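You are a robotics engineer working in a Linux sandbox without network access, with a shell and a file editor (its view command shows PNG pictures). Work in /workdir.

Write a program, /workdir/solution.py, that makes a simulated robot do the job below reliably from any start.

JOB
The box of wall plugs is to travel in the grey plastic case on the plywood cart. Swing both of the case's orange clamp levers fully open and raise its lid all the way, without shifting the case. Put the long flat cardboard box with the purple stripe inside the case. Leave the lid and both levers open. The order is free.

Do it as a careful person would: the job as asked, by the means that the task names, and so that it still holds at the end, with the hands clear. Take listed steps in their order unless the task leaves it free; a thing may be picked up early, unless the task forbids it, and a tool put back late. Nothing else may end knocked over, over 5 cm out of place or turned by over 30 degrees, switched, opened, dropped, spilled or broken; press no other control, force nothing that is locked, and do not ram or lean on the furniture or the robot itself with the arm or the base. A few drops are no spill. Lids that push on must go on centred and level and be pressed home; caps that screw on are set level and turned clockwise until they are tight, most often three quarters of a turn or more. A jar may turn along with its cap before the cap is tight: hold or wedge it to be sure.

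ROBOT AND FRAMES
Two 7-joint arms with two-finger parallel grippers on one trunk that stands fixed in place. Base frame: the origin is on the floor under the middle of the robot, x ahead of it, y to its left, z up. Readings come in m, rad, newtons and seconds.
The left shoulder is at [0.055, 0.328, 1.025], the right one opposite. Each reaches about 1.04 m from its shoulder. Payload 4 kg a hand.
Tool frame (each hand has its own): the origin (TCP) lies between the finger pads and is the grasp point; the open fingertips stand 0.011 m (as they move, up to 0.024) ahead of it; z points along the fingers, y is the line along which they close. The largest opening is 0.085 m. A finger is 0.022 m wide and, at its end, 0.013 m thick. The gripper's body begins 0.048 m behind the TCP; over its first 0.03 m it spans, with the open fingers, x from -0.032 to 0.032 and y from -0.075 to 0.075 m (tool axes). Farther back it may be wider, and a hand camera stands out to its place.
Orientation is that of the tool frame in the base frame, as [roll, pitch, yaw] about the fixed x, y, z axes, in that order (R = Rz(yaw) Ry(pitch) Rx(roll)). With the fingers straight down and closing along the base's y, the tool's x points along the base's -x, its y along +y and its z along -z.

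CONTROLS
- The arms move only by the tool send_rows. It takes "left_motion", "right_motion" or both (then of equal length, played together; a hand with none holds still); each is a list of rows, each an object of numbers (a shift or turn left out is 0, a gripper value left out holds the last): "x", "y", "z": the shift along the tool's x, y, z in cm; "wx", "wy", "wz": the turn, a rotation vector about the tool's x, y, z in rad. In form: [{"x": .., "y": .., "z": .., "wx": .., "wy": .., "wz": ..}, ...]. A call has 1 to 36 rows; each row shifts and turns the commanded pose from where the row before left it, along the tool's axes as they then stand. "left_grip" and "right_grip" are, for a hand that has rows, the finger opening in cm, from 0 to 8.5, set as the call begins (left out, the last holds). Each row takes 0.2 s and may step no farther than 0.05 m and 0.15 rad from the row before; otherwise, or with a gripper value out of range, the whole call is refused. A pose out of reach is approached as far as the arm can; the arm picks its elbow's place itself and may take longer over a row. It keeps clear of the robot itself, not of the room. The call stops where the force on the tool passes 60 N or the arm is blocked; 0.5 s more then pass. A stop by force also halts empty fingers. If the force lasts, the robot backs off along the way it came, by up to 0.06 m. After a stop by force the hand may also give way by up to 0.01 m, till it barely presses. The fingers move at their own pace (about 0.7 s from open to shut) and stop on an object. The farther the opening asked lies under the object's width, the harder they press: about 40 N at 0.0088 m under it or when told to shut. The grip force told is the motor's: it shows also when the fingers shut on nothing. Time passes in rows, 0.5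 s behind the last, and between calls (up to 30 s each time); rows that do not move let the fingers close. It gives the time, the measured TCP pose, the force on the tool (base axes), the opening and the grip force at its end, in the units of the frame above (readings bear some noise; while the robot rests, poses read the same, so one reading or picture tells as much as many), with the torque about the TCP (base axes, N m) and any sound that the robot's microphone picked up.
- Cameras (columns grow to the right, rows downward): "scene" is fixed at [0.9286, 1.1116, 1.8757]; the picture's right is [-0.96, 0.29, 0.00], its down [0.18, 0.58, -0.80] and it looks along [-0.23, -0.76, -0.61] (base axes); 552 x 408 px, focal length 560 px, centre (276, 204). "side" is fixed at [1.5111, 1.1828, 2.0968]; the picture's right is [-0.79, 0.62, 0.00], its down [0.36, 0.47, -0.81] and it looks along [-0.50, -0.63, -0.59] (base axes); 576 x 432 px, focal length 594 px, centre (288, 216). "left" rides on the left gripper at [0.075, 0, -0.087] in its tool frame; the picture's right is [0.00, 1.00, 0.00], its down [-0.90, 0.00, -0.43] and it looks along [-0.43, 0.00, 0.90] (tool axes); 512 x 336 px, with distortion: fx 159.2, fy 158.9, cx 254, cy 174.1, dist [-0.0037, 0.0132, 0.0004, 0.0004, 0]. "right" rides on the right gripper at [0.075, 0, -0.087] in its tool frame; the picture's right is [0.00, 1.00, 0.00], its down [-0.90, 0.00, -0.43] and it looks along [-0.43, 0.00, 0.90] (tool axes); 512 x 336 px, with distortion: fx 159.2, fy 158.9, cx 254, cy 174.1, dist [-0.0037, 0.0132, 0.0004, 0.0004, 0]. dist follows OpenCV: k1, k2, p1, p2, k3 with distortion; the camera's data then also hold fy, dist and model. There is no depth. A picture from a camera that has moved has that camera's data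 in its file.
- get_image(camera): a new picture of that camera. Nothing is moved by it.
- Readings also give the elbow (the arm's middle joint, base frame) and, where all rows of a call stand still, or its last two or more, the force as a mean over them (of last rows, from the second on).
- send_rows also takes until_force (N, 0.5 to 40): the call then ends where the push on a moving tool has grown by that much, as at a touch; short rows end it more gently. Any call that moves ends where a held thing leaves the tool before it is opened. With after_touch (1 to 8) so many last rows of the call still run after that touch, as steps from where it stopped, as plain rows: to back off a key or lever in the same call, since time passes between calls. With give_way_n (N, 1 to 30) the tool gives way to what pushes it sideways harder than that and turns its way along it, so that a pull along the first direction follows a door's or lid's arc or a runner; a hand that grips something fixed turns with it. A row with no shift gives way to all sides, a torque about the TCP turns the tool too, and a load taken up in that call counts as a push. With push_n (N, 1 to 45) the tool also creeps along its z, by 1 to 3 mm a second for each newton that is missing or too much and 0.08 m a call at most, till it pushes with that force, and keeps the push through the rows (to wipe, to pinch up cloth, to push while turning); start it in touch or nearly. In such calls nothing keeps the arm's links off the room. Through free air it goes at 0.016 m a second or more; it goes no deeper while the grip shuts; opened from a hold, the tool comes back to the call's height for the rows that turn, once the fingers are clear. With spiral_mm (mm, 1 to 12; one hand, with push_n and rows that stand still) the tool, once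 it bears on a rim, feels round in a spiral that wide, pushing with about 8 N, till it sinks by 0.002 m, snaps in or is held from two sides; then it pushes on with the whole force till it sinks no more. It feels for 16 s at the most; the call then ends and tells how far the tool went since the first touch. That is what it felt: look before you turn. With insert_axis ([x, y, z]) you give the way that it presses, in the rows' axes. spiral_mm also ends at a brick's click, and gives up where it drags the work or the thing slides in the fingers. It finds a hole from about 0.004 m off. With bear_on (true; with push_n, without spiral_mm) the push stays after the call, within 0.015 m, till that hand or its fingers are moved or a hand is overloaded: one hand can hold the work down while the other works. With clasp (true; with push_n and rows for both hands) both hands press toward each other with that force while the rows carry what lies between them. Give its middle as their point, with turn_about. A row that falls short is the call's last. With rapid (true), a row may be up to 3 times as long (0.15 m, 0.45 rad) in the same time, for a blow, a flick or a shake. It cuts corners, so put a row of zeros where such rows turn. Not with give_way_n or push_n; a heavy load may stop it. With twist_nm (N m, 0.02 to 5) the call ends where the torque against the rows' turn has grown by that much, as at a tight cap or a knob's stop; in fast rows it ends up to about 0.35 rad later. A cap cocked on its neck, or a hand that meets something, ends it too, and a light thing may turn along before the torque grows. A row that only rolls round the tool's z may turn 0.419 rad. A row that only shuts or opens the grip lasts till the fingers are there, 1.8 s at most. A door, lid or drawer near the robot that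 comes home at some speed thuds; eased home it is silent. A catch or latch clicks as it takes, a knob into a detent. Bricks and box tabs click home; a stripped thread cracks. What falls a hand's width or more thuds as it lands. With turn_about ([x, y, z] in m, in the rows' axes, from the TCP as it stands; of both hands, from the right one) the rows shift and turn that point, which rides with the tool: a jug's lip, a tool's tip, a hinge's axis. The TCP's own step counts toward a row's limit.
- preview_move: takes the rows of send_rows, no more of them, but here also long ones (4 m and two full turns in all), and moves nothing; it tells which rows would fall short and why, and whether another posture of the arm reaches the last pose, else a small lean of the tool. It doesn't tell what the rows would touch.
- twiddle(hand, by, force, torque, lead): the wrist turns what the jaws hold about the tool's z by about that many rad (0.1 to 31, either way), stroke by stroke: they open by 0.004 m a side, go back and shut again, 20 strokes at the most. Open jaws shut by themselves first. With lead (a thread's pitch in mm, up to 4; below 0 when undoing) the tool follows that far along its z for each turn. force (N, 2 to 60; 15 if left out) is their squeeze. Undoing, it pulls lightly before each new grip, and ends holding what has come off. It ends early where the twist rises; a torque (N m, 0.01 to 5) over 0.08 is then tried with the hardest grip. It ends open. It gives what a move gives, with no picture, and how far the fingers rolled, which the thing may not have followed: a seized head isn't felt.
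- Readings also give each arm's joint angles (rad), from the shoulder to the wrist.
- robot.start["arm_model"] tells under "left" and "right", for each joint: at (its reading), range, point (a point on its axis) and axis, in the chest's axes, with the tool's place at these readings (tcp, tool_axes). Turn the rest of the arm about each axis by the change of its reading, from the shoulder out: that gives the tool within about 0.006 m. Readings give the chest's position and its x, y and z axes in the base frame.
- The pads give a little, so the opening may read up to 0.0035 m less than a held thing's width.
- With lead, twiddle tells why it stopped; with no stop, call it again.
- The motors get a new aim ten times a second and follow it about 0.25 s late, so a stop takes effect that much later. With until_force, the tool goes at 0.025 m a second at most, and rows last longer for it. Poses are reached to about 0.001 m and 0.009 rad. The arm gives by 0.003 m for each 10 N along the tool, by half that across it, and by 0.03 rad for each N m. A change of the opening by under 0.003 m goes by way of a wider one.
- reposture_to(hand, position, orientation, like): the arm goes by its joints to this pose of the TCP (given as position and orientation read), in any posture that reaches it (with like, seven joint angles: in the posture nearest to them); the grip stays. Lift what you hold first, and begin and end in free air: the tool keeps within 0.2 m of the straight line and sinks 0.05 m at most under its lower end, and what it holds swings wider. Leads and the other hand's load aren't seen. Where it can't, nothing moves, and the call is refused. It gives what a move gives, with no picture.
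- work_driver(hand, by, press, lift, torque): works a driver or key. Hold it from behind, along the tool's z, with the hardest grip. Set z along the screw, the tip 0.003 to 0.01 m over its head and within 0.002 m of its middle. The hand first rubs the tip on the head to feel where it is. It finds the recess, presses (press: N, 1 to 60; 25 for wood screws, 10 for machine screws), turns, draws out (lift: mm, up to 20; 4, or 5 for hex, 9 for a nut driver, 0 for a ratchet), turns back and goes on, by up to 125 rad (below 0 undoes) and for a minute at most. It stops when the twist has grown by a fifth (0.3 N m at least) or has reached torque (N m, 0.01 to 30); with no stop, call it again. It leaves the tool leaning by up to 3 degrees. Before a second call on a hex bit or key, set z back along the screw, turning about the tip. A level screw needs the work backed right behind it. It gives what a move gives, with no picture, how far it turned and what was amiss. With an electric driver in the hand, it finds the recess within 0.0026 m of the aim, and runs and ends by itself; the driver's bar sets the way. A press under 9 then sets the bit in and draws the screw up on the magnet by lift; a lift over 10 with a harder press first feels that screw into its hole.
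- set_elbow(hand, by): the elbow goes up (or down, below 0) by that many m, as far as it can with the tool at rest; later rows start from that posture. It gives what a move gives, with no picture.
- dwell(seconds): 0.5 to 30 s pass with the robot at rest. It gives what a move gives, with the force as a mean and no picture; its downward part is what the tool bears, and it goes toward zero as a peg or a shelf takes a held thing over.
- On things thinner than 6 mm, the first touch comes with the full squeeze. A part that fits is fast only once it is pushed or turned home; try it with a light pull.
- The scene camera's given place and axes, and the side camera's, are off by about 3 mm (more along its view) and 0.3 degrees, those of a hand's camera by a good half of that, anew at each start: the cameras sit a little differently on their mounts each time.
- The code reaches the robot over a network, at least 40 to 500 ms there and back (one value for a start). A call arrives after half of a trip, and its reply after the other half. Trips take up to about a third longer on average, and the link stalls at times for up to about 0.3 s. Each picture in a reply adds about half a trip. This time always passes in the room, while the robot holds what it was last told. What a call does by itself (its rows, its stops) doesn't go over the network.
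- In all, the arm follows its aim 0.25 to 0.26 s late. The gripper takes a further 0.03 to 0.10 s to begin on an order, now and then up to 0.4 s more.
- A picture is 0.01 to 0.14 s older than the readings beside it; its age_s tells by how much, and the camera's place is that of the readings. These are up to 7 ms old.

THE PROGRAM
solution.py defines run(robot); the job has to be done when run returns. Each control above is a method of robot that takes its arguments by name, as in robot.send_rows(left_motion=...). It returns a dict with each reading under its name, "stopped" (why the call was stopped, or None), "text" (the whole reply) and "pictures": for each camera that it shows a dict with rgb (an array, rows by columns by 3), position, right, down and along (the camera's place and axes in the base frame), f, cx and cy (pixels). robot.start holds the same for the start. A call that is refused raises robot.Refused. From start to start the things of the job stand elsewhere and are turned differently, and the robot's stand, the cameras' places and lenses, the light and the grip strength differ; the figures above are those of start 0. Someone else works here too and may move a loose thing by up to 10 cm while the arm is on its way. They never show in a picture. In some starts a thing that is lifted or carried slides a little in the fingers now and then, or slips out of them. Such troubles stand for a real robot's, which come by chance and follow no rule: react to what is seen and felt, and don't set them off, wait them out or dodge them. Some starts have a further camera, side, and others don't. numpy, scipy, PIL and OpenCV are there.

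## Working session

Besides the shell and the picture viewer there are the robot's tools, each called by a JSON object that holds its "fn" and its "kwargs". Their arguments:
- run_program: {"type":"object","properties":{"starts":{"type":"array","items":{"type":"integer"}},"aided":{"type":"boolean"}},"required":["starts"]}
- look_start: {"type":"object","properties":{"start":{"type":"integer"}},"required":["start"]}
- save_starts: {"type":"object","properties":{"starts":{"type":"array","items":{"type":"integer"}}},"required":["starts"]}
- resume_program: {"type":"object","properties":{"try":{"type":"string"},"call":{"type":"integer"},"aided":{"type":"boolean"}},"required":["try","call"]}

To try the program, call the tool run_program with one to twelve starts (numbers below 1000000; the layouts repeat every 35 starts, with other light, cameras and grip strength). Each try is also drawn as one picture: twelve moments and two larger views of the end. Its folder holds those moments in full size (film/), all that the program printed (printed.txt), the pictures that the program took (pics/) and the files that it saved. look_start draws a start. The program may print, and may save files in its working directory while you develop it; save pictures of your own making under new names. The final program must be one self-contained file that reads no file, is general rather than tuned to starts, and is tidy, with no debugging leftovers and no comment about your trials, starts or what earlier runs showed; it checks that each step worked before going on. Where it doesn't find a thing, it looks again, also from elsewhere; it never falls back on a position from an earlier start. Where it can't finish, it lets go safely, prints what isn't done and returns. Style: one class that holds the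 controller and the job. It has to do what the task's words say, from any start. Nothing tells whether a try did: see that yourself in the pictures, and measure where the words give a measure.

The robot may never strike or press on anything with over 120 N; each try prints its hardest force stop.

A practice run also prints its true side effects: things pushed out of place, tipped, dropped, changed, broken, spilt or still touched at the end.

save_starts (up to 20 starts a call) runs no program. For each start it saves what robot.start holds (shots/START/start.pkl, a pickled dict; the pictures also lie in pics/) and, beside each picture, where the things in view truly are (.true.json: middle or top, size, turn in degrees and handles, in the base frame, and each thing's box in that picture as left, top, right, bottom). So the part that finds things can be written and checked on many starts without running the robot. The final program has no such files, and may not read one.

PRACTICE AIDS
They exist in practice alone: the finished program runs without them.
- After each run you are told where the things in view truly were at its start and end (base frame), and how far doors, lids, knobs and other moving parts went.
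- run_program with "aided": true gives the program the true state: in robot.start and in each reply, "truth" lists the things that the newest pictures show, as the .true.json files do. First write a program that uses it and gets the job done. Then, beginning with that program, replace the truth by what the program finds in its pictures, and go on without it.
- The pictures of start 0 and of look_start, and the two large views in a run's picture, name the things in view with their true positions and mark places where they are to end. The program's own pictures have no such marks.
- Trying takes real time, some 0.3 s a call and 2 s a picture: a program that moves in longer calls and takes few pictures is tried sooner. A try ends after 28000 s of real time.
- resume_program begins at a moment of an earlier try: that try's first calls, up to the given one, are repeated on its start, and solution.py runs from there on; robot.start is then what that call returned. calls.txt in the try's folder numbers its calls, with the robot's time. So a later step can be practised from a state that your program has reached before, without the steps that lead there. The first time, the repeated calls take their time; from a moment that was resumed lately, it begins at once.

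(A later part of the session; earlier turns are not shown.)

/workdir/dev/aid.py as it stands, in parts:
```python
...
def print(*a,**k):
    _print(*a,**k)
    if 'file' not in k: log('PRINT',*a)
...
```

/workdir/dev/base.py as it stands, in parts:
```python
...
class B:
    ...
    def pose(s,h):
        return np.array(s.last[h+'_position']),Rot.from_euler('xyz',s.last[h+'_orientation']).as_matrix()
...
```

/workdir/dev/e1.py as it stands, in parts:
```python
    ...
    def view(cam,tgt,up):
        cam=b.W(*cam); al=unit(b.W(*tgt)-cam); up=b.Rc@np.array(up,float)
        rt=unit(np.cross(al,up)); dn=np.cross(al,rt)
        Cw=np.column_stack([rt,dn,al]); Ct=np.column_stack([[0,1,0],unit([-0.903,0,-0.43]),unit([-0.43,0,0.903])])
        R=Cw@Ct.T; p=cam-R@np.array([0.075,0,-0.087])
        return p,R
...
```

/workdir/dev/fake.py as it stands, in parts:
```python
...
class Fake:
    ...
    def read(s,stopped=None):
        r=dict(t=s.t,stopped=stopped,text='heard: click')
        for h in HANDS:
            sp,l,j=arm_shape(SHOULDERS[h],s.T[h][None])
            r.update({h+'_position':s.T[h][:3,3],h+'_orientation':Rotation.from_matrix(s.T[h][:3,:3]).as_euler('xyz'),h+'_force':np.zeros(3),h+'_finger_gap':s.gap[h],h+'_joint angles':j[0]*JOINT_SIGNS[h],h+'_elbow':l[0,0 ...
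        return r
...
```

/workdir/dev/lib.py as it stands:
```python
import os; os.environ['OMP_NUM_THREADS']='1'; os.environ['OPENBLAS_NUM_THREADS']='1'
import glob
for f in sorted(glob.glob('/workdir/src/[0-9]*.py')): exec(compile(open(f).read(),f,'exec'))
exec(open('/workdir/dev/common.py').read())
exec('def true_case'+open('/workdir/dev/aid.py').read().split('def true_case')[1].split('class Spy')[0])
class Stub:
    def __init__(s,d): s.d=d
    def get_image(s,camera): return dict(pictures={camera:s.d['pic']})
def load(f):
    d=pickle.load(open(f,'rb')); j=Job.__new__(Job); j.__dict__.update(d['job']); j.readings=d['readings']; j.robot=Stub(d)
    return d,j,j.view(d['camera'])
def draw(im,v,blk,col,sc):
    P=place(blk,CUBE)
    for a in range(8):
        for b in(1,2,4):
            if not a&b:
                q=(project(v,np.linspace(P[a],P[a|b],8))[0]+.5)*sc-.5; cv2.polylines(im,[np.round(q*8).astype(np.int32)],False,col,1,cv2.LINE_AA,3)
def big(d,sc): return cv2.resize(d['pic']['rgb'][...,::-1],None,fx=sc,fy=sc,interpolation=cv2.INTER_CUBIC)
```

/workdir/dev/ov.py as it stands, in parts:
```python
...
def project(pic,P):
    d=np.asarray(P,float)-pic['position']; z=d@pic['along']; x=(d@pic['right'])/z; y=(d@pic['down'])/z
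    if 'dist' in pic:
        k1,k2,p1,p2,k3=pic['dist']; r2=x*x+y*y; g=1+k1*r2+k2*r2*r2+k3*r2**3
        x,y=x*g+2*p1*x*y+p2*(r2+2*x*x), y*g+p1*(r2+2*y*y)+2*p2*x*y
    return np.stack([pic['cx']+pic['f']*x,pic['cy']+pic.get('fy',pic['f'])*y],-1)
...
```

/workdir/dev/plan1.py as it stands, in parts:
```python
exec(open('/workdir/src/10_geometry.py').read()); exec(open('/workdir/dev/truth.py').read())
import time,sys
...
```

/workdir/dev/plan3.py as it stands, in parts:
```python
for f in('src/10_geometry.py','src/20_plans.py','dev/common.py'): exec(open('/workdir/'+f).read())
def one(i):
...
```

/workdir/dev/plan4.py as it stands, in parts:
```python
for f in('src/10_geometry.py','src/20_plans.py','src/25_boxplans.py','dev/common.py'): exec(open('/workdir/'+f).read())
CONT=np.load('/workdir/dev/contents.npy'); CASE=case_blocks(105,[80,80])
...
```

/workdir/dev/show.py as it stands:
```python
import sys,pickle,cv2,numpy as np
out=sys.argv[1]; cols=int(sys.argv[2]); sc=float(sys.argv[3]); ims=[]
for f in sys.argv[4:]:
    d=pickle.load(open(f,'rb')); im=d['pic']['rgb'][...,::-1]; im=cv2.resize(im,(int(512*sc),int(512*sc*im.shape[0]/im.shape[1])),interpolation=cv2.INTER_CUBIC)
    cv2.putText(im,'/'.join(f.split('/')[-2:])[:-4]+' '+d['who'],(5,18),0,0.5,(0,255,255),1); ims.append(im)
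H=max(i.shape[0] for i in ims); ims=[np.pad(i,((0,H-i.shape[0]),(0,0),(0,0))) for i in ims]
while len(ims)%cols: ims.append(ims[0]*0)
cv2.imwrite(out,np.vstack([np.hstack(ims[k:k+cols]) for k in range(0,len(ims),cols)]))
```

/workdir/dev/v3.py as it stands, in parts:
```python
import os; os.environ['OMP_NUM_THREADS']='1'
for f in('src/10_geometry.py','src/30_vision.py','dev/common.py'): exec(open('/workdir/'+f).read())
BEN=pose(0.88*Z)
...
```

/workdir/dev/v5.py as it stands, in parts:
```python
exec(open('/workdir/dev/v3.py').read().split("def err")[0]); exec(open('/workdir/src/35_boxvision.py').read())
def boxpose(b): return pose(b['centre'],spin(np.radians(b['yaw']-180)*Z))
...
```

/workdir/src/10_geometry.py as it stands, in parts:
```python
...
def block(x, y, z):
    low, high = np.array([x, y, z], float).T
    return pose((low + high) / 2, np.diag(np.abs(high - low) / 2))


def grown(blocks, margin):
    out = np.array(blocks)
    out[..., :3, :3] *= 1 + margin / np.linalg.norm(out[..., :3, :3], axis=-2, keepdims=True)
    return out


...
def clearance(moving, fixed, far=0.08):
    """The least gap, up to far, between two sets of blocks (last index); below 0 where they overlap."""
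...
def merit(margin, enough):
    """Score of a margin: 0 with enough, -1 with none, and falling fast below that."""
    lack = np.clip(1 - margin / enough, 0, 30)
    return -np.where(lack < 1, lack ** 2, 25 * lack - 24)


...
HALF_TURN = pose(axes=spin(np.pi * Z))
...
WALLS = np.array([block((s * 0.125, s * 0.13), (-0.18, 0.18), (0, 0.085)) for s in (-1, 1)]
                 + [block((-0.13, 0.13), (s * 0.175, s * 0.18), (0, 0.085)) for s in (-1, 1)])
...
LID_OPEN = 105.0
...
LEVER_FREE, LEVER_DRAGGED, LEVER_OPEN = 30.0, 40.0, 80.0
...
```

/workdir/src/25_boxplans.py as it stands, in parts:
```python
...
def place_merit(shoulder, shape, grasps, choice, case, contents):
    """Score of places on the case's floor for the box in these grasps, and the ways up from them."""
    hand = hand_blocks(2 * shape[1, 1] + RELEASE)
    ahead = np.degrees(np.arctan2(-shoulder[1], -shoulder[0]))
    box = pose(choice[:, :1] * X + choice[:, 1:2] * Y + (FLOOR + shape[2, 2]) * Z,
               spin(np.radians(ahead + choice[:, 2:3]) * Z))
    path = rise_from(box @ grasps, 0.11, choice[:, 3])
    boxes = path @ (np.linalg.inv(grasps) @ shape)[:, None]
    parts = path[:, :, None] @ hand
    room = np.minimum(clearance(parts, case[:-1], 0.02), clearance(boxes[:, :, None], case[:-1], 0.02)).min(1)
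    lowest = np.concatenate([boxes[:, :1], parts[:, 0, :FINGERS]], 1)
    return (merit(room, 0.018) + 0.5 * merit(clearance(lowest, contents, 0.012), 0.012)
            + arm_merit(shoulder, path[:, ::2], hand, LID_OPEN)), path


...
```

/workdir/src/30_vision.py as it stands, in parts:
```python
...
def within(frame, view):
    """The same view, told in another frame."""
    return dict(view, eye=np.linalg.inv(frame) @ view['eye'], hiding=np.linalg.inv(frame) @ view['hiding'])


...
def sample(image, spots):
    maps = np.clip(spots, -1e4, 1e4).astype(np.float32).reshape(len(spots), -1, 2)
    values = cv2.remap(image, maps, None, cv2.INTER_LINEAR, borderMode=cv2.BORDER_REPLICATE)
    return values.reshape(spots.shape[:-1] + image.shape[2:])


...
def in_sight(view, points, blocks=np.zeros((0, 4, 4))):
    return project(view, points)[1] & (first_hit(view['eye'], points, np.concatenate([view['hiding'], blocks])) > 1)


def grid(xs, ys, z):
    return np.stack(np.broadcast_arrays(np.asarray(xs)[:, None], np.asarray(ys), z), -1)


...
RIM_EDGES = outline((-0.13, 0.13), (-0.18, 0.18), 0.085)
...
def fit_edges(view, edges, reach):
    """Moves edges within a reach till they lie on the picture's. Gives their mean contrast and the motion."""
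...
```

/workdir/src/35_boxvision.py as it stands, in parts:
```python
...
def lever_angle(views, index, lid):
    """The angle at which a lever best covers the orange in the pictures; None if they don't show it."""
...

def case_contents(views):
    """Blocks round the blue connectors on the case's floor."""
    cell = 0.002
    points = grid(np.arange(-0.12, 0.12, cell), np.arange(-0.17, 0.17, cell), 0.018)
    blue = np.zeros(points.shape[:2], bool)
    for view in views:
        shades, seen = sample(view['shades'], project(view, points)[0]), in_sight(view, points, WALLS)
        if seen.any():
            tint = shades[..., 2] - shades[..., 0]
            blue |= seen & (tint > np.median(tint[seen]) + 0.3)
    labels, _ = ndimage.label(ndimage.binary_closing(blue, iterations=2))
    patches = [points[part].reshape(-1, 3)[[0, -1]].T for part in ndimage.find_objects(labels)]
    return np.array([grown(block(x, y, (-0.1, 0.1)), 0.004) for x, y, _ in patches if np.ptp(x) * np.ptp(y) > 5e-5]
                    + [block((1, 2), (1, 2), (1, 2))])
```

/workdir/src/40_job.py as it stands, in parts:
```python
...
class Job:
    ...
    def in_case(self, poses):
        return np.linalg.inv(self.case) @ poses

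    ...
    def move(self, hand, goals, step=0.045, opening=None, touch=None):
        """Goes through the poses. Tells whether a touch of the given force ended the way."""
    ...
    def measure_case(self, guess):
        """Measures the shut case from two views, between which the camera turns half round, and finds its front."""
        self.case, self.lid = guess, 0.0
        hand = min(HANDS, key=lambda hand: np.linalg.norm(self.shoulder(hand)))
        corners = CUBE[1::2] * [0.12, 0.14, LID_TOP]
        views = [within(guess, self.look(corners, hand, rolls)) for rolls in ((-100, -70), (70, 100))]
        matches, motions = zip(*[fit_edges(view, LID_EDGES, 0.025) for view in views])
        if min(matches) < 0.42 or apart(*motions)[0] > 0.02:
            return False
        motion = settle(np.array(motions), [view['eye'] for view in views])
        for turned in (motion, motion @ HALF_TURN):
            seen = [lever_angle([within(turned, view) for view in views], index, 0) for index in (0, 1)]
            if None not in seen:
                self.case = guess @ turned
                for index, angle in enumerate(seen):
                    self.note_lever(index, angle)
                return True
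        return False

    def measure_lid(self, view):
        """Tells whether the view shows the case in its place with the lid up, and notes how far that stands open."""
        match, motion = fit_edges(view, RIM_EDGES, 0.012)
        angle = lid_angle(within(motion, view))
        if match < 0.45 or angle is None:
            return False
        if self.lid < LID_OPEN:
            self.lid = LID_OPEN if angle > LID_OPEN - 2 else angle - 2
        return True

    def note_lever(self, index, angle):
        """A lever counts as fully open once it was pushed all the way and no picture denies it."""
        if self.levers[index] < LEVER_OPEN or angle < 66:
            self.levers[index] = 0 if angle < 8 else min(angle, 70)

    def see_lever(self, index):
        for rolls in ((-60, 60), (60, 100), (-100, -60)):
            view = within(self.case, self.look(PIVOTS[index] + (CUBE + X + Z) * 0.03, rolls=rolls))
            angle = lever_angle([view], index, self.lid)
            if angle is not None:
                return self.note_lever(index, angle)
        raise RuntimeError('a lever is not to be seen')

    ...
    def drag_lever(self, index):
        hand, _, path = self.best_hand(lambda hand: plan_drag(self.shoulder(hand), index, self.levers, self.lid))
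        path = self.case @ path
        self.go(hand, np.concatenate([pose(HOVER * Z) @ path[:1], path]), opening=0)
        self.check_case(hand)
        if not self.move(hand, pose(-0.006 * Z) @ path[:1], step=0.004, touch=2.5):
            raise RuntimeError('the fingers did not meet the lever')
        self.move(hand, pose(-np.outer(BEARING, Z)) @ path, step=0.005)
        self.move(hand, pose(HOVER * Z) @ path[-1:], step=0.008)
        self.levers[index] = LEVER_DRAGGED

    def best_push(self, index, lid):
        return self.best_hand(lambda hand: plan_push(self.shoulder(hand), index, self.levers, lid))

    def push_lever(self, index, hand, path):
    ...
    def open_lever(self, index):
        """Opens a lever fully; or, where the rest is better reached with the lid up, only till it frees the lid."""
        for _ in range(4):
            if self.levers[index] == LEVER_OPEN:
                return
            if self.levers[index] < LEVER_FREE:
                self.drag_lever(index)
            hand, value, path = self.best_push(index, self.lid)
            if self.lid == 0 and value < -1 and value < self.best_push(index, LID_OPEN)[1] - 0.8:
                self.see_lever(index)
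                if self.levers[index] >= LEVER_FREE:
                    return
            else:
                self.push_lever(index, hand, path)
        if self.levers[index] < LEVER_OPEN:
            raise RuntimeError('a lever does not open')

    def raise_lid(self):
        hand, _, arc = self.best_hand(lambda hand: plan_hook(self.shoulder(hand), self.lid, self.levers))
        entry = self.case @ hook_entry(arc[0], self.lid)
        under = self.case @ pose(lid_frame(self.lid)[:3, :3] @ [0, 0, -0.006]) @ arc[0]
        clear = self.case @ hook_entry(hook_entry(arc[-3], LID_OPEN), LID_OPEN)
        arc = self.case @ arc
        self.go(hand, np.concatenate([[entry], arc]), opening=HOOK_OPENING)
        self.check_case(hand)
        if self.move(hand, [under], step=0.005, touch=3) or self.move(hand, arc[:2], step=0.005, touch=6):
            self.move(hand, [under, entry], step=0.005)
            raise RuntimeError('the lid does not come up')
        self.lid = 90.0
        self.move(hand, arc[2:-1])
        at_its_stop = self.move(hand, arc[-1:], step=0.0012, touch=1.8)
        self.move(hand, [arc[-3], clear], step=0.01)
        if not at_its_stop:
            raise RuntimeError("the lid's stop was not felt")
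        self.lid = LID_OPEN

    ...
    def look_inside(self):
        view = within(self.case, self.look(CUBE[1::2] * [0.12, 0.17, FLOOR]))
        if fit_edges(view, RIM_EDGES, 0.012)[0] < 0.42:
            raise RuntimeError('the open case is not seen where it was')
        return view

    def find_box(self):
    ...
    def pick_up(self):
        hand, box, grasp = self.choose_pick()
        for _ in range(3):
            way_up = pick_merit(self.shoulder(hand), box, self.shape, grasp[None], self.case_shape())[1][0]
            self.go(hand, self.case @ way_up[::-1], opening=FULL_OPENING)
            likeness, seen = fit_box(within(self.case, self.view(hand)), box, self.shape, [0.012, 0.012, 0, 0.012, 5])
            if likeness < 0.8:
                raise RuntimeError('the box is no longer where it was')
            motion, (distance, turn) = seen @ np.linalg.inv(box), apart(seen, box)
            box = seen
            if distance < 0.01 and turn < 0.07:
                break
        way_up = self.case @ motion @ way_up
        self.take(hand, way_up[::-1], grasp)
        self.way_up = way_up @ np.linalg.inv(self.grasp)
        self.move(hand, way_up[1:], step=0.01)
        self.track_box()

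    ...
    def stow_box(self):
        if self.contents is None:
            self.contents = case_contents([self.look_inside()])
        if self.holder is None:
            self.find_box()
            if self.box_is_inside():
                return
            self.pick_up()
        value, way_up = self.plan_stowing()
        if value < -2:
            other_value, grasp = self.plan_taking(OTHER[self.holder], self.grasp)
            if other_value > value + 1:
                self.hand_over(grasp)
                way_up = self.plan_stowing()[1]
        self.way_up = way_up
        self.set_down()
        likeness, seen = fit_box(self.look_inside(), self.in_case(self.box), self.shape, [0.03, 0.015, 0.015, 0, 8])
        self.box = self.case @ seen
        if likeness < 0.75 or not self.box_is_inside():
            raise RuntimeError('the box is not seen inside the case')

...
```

```bash
cd /workdir; for d in runs/02[023]_start*; do echo -n "${d#runs/} lev: "; sed -n '1,/plan_drag/p' $d/log.txt | grep lever_angle | awk '{printf "%s ",$3}'; echo -n " box: "; grep -E "spot_box 0.9[0-9]" $d/log.txt | tail -1 | sed 's/.*\[[-0-9.]* [-0-9.]* \([0-9.]*\)|.*/\1/' | tr '\n' ' '; grep fit_box $d/log.txt | head -1 | awk '{printf "%s %s %s ",$4,$5,$6}' | sed 's/|.*//'; grep -m1 inhand $d/log.txt | sed 's/.*inhand/ ih/' | tr '\n' ' '; echo -n " dragFz "; grep -A1 "drag_lever.*stopped" $d/log.txt | grep -v -e stopped -e '^--' | sed 's/.* F \[\([^]]*\)\].*/\1/' | awk '{printf "%s ",$3}'; echo; done; python3 dev/show.py /tmp/s.png 3 1.0 runs/023_start61/p0[23]_right.pkl runs/023_start51/p{08,11,13,14}_*.pkl; ls runs/023_start51
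```

```text
020_start23 lev: None None 0.0 0.0  box: 1024.0 [1.3 -2.9 0.2 ih [-3  0  0]  dragFz 2.2 2.9 
020_start25 lev: None None 0.0 0.0  box: 1026.9 [-4.4 -6.0 -3.3 ih [ -5   0 -21]  dragFz 2.9 2.4 
020_start28 lev: None None 0.0 0.0  box: 1026.6 [-1.3 1.9 -3.6 ih [1 1 3]  dragFz 2.5 2.4 
020_start5 lev: 0.0 0.0  box: 1025.9 [0.2 -0.2 -0.4 ih [-3  0  6]  dragFz 2.5 1.6 
022_start25 lev: None None 0.0 0.0  box: 1024.3 [-4.2 -6.0 -0.8 ih [ 1 -1  3]  dragFz 2. 2.6 
022_start36 lev: None None 0.0 0.0  box: 1026.3 [1.1 -5.6 -5.7 ih [-1  0  6]  dragFz -0.9 4.3 
022_start37 lev: None None 0.0 0.0  box: 1021.5 [-0.7 -4.3 4.9 ih [0 0 0]  dragFz 3.2 3. 
022_start39 lev: None None 0.0 0.0  box: 1026.5 [-0.6 -0.7 1.1 ih [-3  0 -3]  dragFz -0.1 4.3 
022_start41 lev: 0.0 0.0  box: 1026.7 [1.7 -4.1 -2.7 ih [-1 -1  2]  dragFz 2.6 2.8 
022_start42 lev: None None 2.0 2.0  box: 1028.0 [-2.8 -0.2 -2.7 ih [ 3 -1  3]  dragFz 2. 2.2 
022_start43 lev: None None 0.0 0.0  box: 1020.0 [-5.6 -1.3 8.1 ih [3 1 0]  dragFz 2.7 3.5 
022_start44 lev: 0.0 0.0  box: 1025.4 [0.8 -0.6 -1.4 ih [-3  1  6]  dragFz 1.5 3.5 
022_start45 lev: 4.0 2.0  box: 1027.7 [-0.5 -1.6 -4.1 ih [-2  0  1]  dragFz 3. 2. 
022_start46 lev: 0.0 0.0  box: 1024.4 [-0.2 -4.3 0.3 ih [0 0 3]  dragFz 1.8 2.9 
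022_start47 lev: None None 0.0 0.0  box: 1023.8 [-1.8 2.2 1.5 ih [ 0  0 -1]  dragFz 3.3 2.7 
022_start48 lev: None None 4.0 6.0  box: 1025.8 [-5.4 -4.8 1.4 ih [ 2  0 -1]  dragFz 3.6 2.4 
023_start49 lev: None None 2.0 2.0  box: 1026.3 [-0.8 -1.0 -3.7 ih [-2  0  4]  dragFz 5.3 4.6 
023_start50 lev: None None 0.0 0.0  box: 1027.1 [0.7 -0.6 -0.1 ih [-1  0 -2]  dragFz 0.9 1.6 
023_start51 lev: 2.0 4.0  box: 1025.5 [3.5 0.0 -8.7 ih [-6  0 12]  dragFz 3.3 2.1 
023_start52 lev: None None 2.0 2.0  box: 1029.5 [-0.0 3.1 -2.8 ih [ 1 -1 -3]  dragFz 1.7 2.8 
023_start53 lev: None None 0.0 0.0  box: 1025.9 [1.1 -0.8 -1.5 ih [-1  0  3]  dragFz 4.4 2.4 
023_start54 lev: None None 2.0 0.0  box: 1028.8 [3.7 0.2 -8.7 ih [-3  0  6]  dragFz 4.4 3.2 
023_start55 lev: 2.0 2.0  box: 1028.6 [3.4 -1.9 -6.0 ih [-3  0  1]  dragFz 0.7 1.9 
023_start56 lev: None None 2.0 0.0  box: 1024.2 [2.6 -5.0 -0.8 ih [-2  0  4]  dragFz 1.6 2.4 
023_start59 lev: 2.0 0.0  box: 1025.1 [0.3 -2.7 -4.8 ih [-5 -1  6]  dragFz 3.5 2.8 
023_start61 lev: None None 8.0 10.0  box: 1031.0 [2.2 -2.9 -8.1 ih [-4  0  1]  dragFz 0.2 2.4 -0.5 2.5 
023_start62 lev: 4.0 6.0  box: 1025.0 [1.9 -0.3 -3.2 ih [-2  0  5]  dragFz 1.3 2.3 
023_start64 lev: None None None 0.0 None None 0.0 0.0  box: 1022.6 [0.1 -1.6 0.0 ih [-2  0  4]  dragFz 3.7 4. 
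calls.txt
film.png
log.txt
p01_scene.pkl
p02_right.pkl
p03_right.pkl
p04_right.pkl
p05_scene.pkl
p06_right.pkl
p07_scene.pkl
p08_left.pkl
p09_left.pkl
p10_scene.pkl
p11_left.pkl
p12_left.pkl
p13_left.pkl
p14_left.pkl
p15_left.pkl
p16_left.pkl
printed.txt
solution.py
```

View /tmp/s.png

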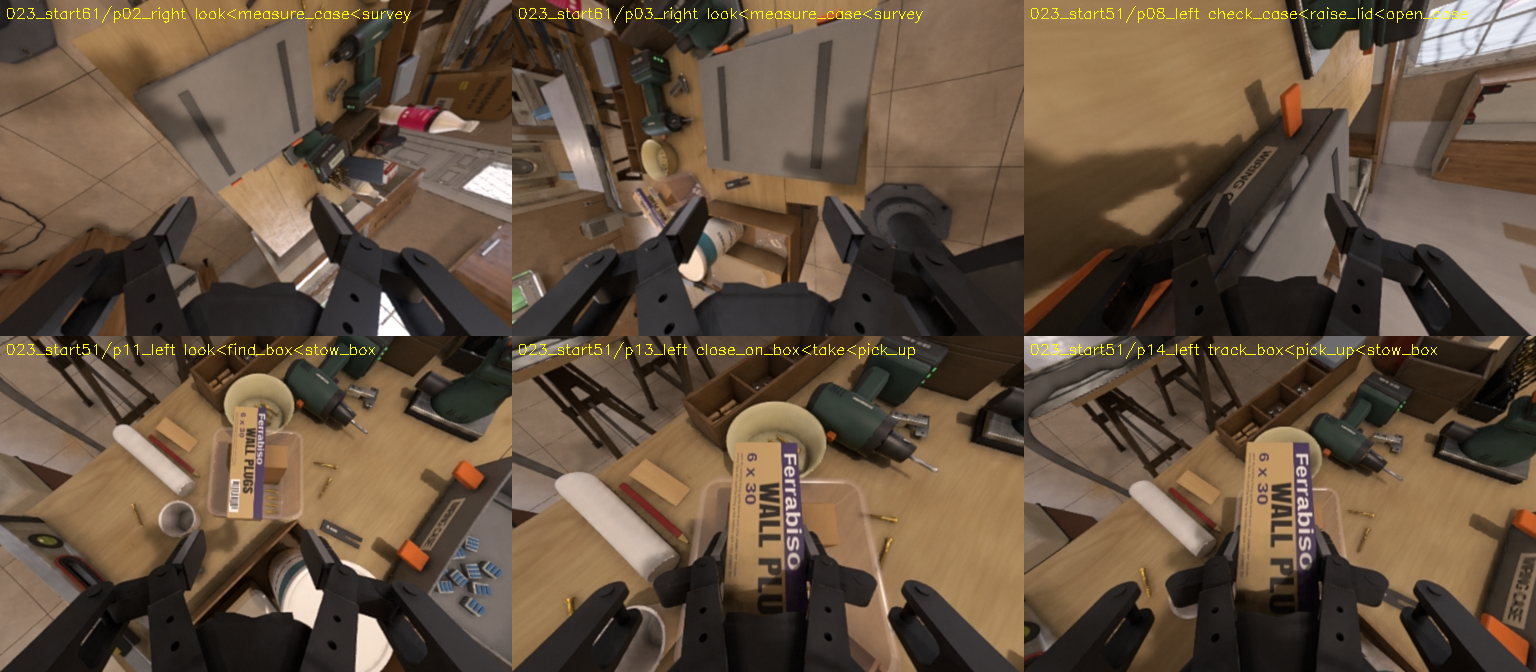

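```bash
cd /workdir; cat > dev/v13.py <<'E'
exec(open('/workdir/dev/lib.py').read())
ims=[]
for r in sys.argv[1:]:
    fs=[f for f in sorted(glob.glob(f'/workdir/runs/{r}/p*.pkl')) if 'look_inside' in pickle.load(open(f,'rb'))['who']]
    for f in (fs[0],fs[-1]):
        d,j,v=load(f); v=within(j.case,v); C=pickle.load(open(fs[-1],'rb'))['job']['contents']
        im=big(d,1.5)
        for c in C[:-1]: draw(im,v,block(*[(c[k,3]-c[k,k],c[k,3]+c[k,k]) for k in (0,1)],(0.018,0.0181)),(0,255,0),1.5)
        if j.box is not None: draw(im,v,j.in_case(j.box)@j.shape,(0,0,255),1.5)
        for n,t in d['truth'].items():
            if 'connector' in n: print(n,j.in_case(pose(t['centre']))[:3,3],t.get('size'))
        ims.append(im)
cv2.imwrite('/tmp/s.png',np.vstack([np.hstack(ims[k:k+2]) for k in range(0,len(ims),2)]))
E
python3 dev/v13.py 023_start51 023_start62
```

```text
wire connector [-0.013  0.008  0.012] [0.024, 0.03, 0.013]
wire connector [0.055 0.02  0.012] [0.024, 0.03, 0.013]
wire connector [-0.014  0.009  0.012] [0.024, 0.03, 0.013]
wire connector [0.054 0.021 0.012] [0.024, 0.03, 0.013]
```

View /tmp/s.png

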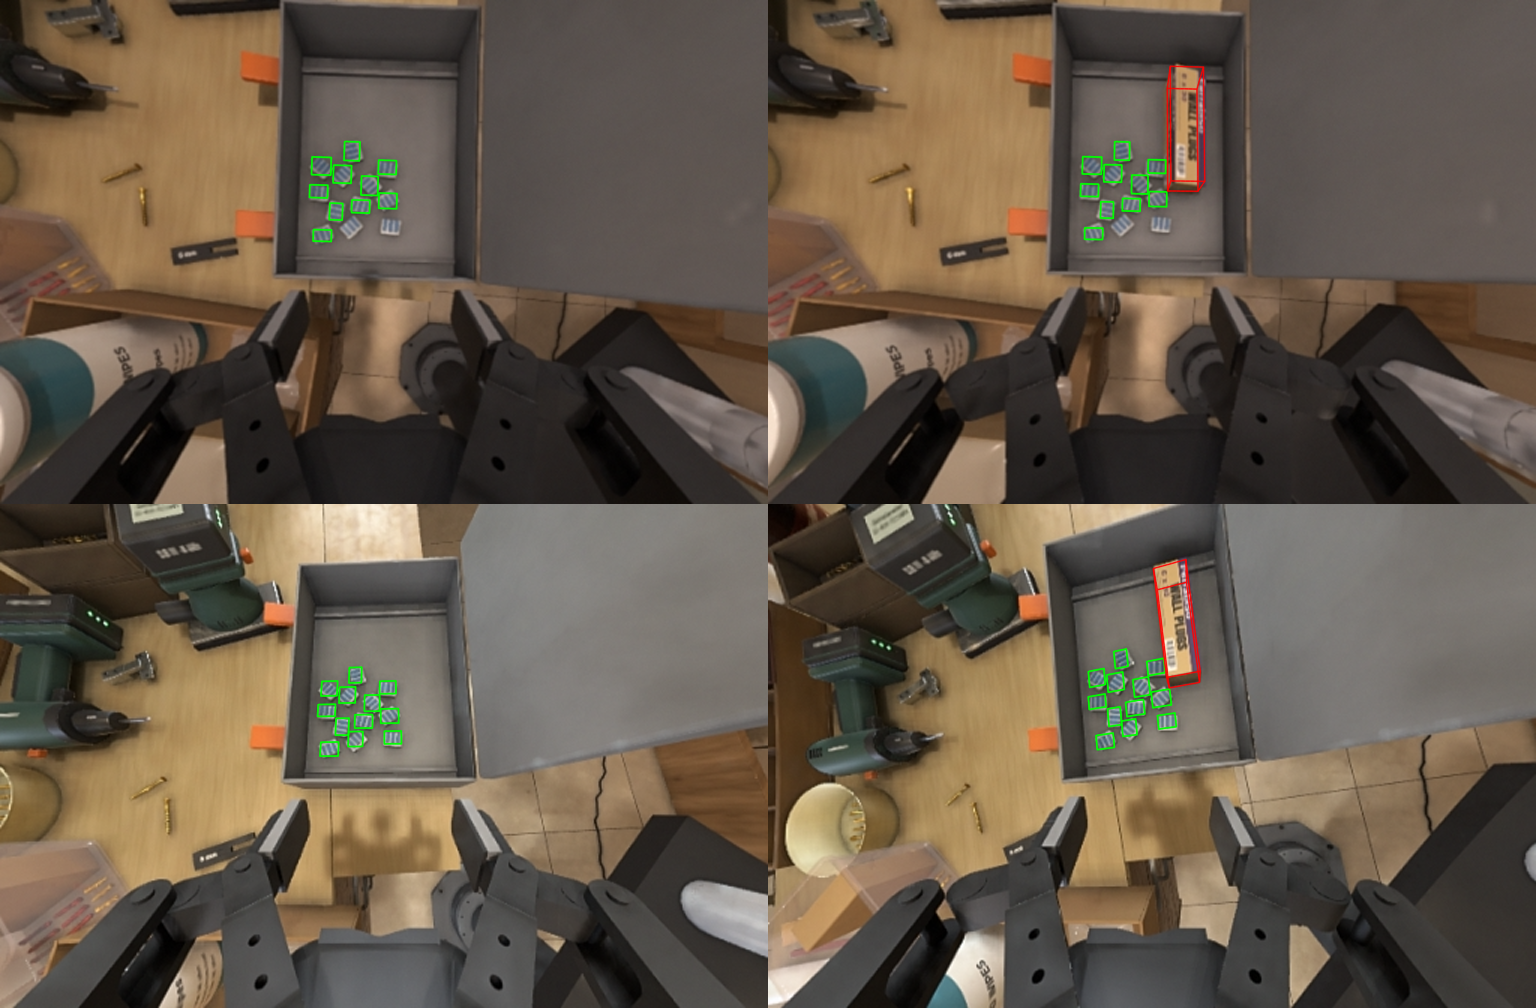

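```bash
cd /workdir; cat > dev/ed.py <<'E'
def sub(f,a,b):
    f='/workdir/src/'+{'g':'10_geometry','p':'20_plans','b':'25_boxplans','v':'30_vision','w':'35_boxvision','j':'40_job'}[f]+'.py'
    s=open(f).read(); assert s.count(a)==1,(s.count(a),a); open(f,'w').write(s.replace(a,b))
def between(f,a,b,new):
    f='/workdir/src/'+{'g':'10_geometry','p':'20_plans','b':'25_boxplans','v':'30_vision','w':'35_boxvision','j':'40_job'}[f]+'.py'
    s=open(f).read(); assert s.count(a)==1,(s.count(a),a); i=s.index(a); k=s.index(b,i) if b else len(s); open(f,'w').write(s[:i]+new+s[k:])
E
python3 - <<'E'
exec(open('/workdir/dev/ed.py').read())
between('j',"        for turned in (motion, motion @ HALF_TURN):","    def measure_lid",'''        sides = [motion, motion @ HALF_TURN]
        seen = [[lever_angle([within(side, view) for view in views], index, 0) for index in (0, 1)] for side in sides]
        missing = [angles.count(None) for angles in seen]
        if missing[0] == missing[1]:
            return False
        self.case = guess @ sides[np.argmin(missing)]
        for index, angle in enumerate(seen[np.argmin(missing)]):
            if angle is not None:
                self.note_lever(index, angle)
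        return True

''')
sub('j',"0 if angle < 8 else","0 if angle < 18 else")
sub('j','''        if not self.move(hand, pose(-0.006 * Z) @ path[:1], step=0.004, touch=2.5):
            raise RuntimeError('the fingers did not meet the lever')
''','''        self.move(hand, pose(-0.006 * Z) @ path[:1], step=0.004, touch=2.5)
        if self.aim[hand][2, 3] > path[0, 2, 3] + 0.007:
            raise RuntimeError('the fingers met something over the lever')
''')
sub('j',"        self.levers[index] = LEVER_DRAGGED\n","        self.levers[index] = LEVER_DRAGGED\n        self.see_lever(index)\n")
between('j',"        for _ in range(4):\n            if self.levers[index] == LEVER_OPEN","    def raise_lid",'''        for _ in range(6):
            if self.levers[index] < LEVER_FREE:
                self.drag_lever(index)
            elif self.levers[index] < LEVER_OPEN:
                hand, value, path = self.best_push(index, self.lid)
                if self.lid == 0 and value < -1 and value < self.best_push(index, LID_OPEN)[1] - 0.8:
                    return
                self.push_lever(index, hand, path)
        if self.levers[index] < LEVER_OPEN:
            raise RuntimeError('a lever does not open')

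''')
sub('j',"[0.012, 0.012, 0, 0.012, 5])","[0.012, 0.012, 0, 0.003, 5])")
sub('j','''        if fit_edges(view, RIM_EDGES, 0.012)[0] < 0.42:
            raise RuntimeError('the open case is not seen where it was')
        return view
''','''        match, motion = fit_edges(view, RIM_EDGES, 0.012)
        if match < 0.42:
            raise RuntimeError('the open case is not seen where it was')
        return within(motion, view)
''')
sub('j',"case_contents([self.look_inside()])","case_contents(self.look_inside())")
between('w',"def case_contents(views):",None,'''def case_contents(view):
    """Blocks round the blue connectors on the case's floor, and one far off."""
    points = grid(np.arange(-0.12, 0.12, 0.002), np.arange(-0.17, 0.17, 0.002), 0.018)
    red, _, blue = np.moveaxis(sample(view['shades'], project(view, points)[0]), -1, 0)
    seen = in_sight(view, points, WALLS)
    tinted = seen & (blue - red > np.median((blue - red)[seen]) + 0.2)
    labels, _ = ndimage.label(ndimage.binary_closing(tinted, iterations=2))
    patches = [points[part].reshape(-1, 3)[[0, -1]].T for part in ndimage.find_objects(labels)]
    return np.array([grown(block(x, y, (-0.1, 0.1)), 0.006) for x, y, _ in patches if np.ptp(x) * np.ptp(y) > 5e-5]
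                    + [block((1, 2), (1, 2), (1, 2))])
''')
sub('b',"0.5 * merit(clearance(lowest, contents, 0.012), 0.012)","0.5 * np.maximum(merit(clearance(lowest, contents, 0.012), 0.012), -6)")
E
cat > dev/v13.py <<'E'
exec(open('/workdir/dev/lib.py').read())
ims=[]
for r in sorted(glob.glob('/workdir/runs/'+sys.argv[1])):
    f=[f for f in sorted(glob.glob(f'{r}/p*.pkl')) if 'look_inside' in pickle.load(open(f,'rb'))['who']][0]
    d,j,v=load(f); v=within(j.case,v); v=within(fit_edges(v,RIM_EDGES,0.012)[1],v); C=case_contents(v)
    pts=grid(np.arange(-0.13,0.13,0.001),np.arange(-0.18,0.18,0.001),0.018)
    im=sample(d['pic']['rgb'],project(v,pts)[0])[...,::-1].copy()
    for c in C[:-1]: cv2.rectangle(im,(int(1000*(c[1,3]-c[1,1])+180),int(1000*(c[0,3]-c[0,0])+130)),(int(1000*(c[1,3]+c[1,1])+180),int(1000*(c[0,3]+c[0,0])+130)),(0,255,0),1)
    cv2.putText(im,r[-7:]+' %d'%(len(C)-1),(5,15),0,0.5,(0,255,255)); ims.append(cv2.resize(im,None,fx=.7,fy=.7,interpolation=cv2.INTER_AREA))
cv2.imwrite('/tmp/s.png',np.vstack([np.hstack(ims[k:k+6]) for k in range(0,len(ims),6)]))
E
python3 dev/v13.py '02[23]_start*'
```

```text
(no output)
```

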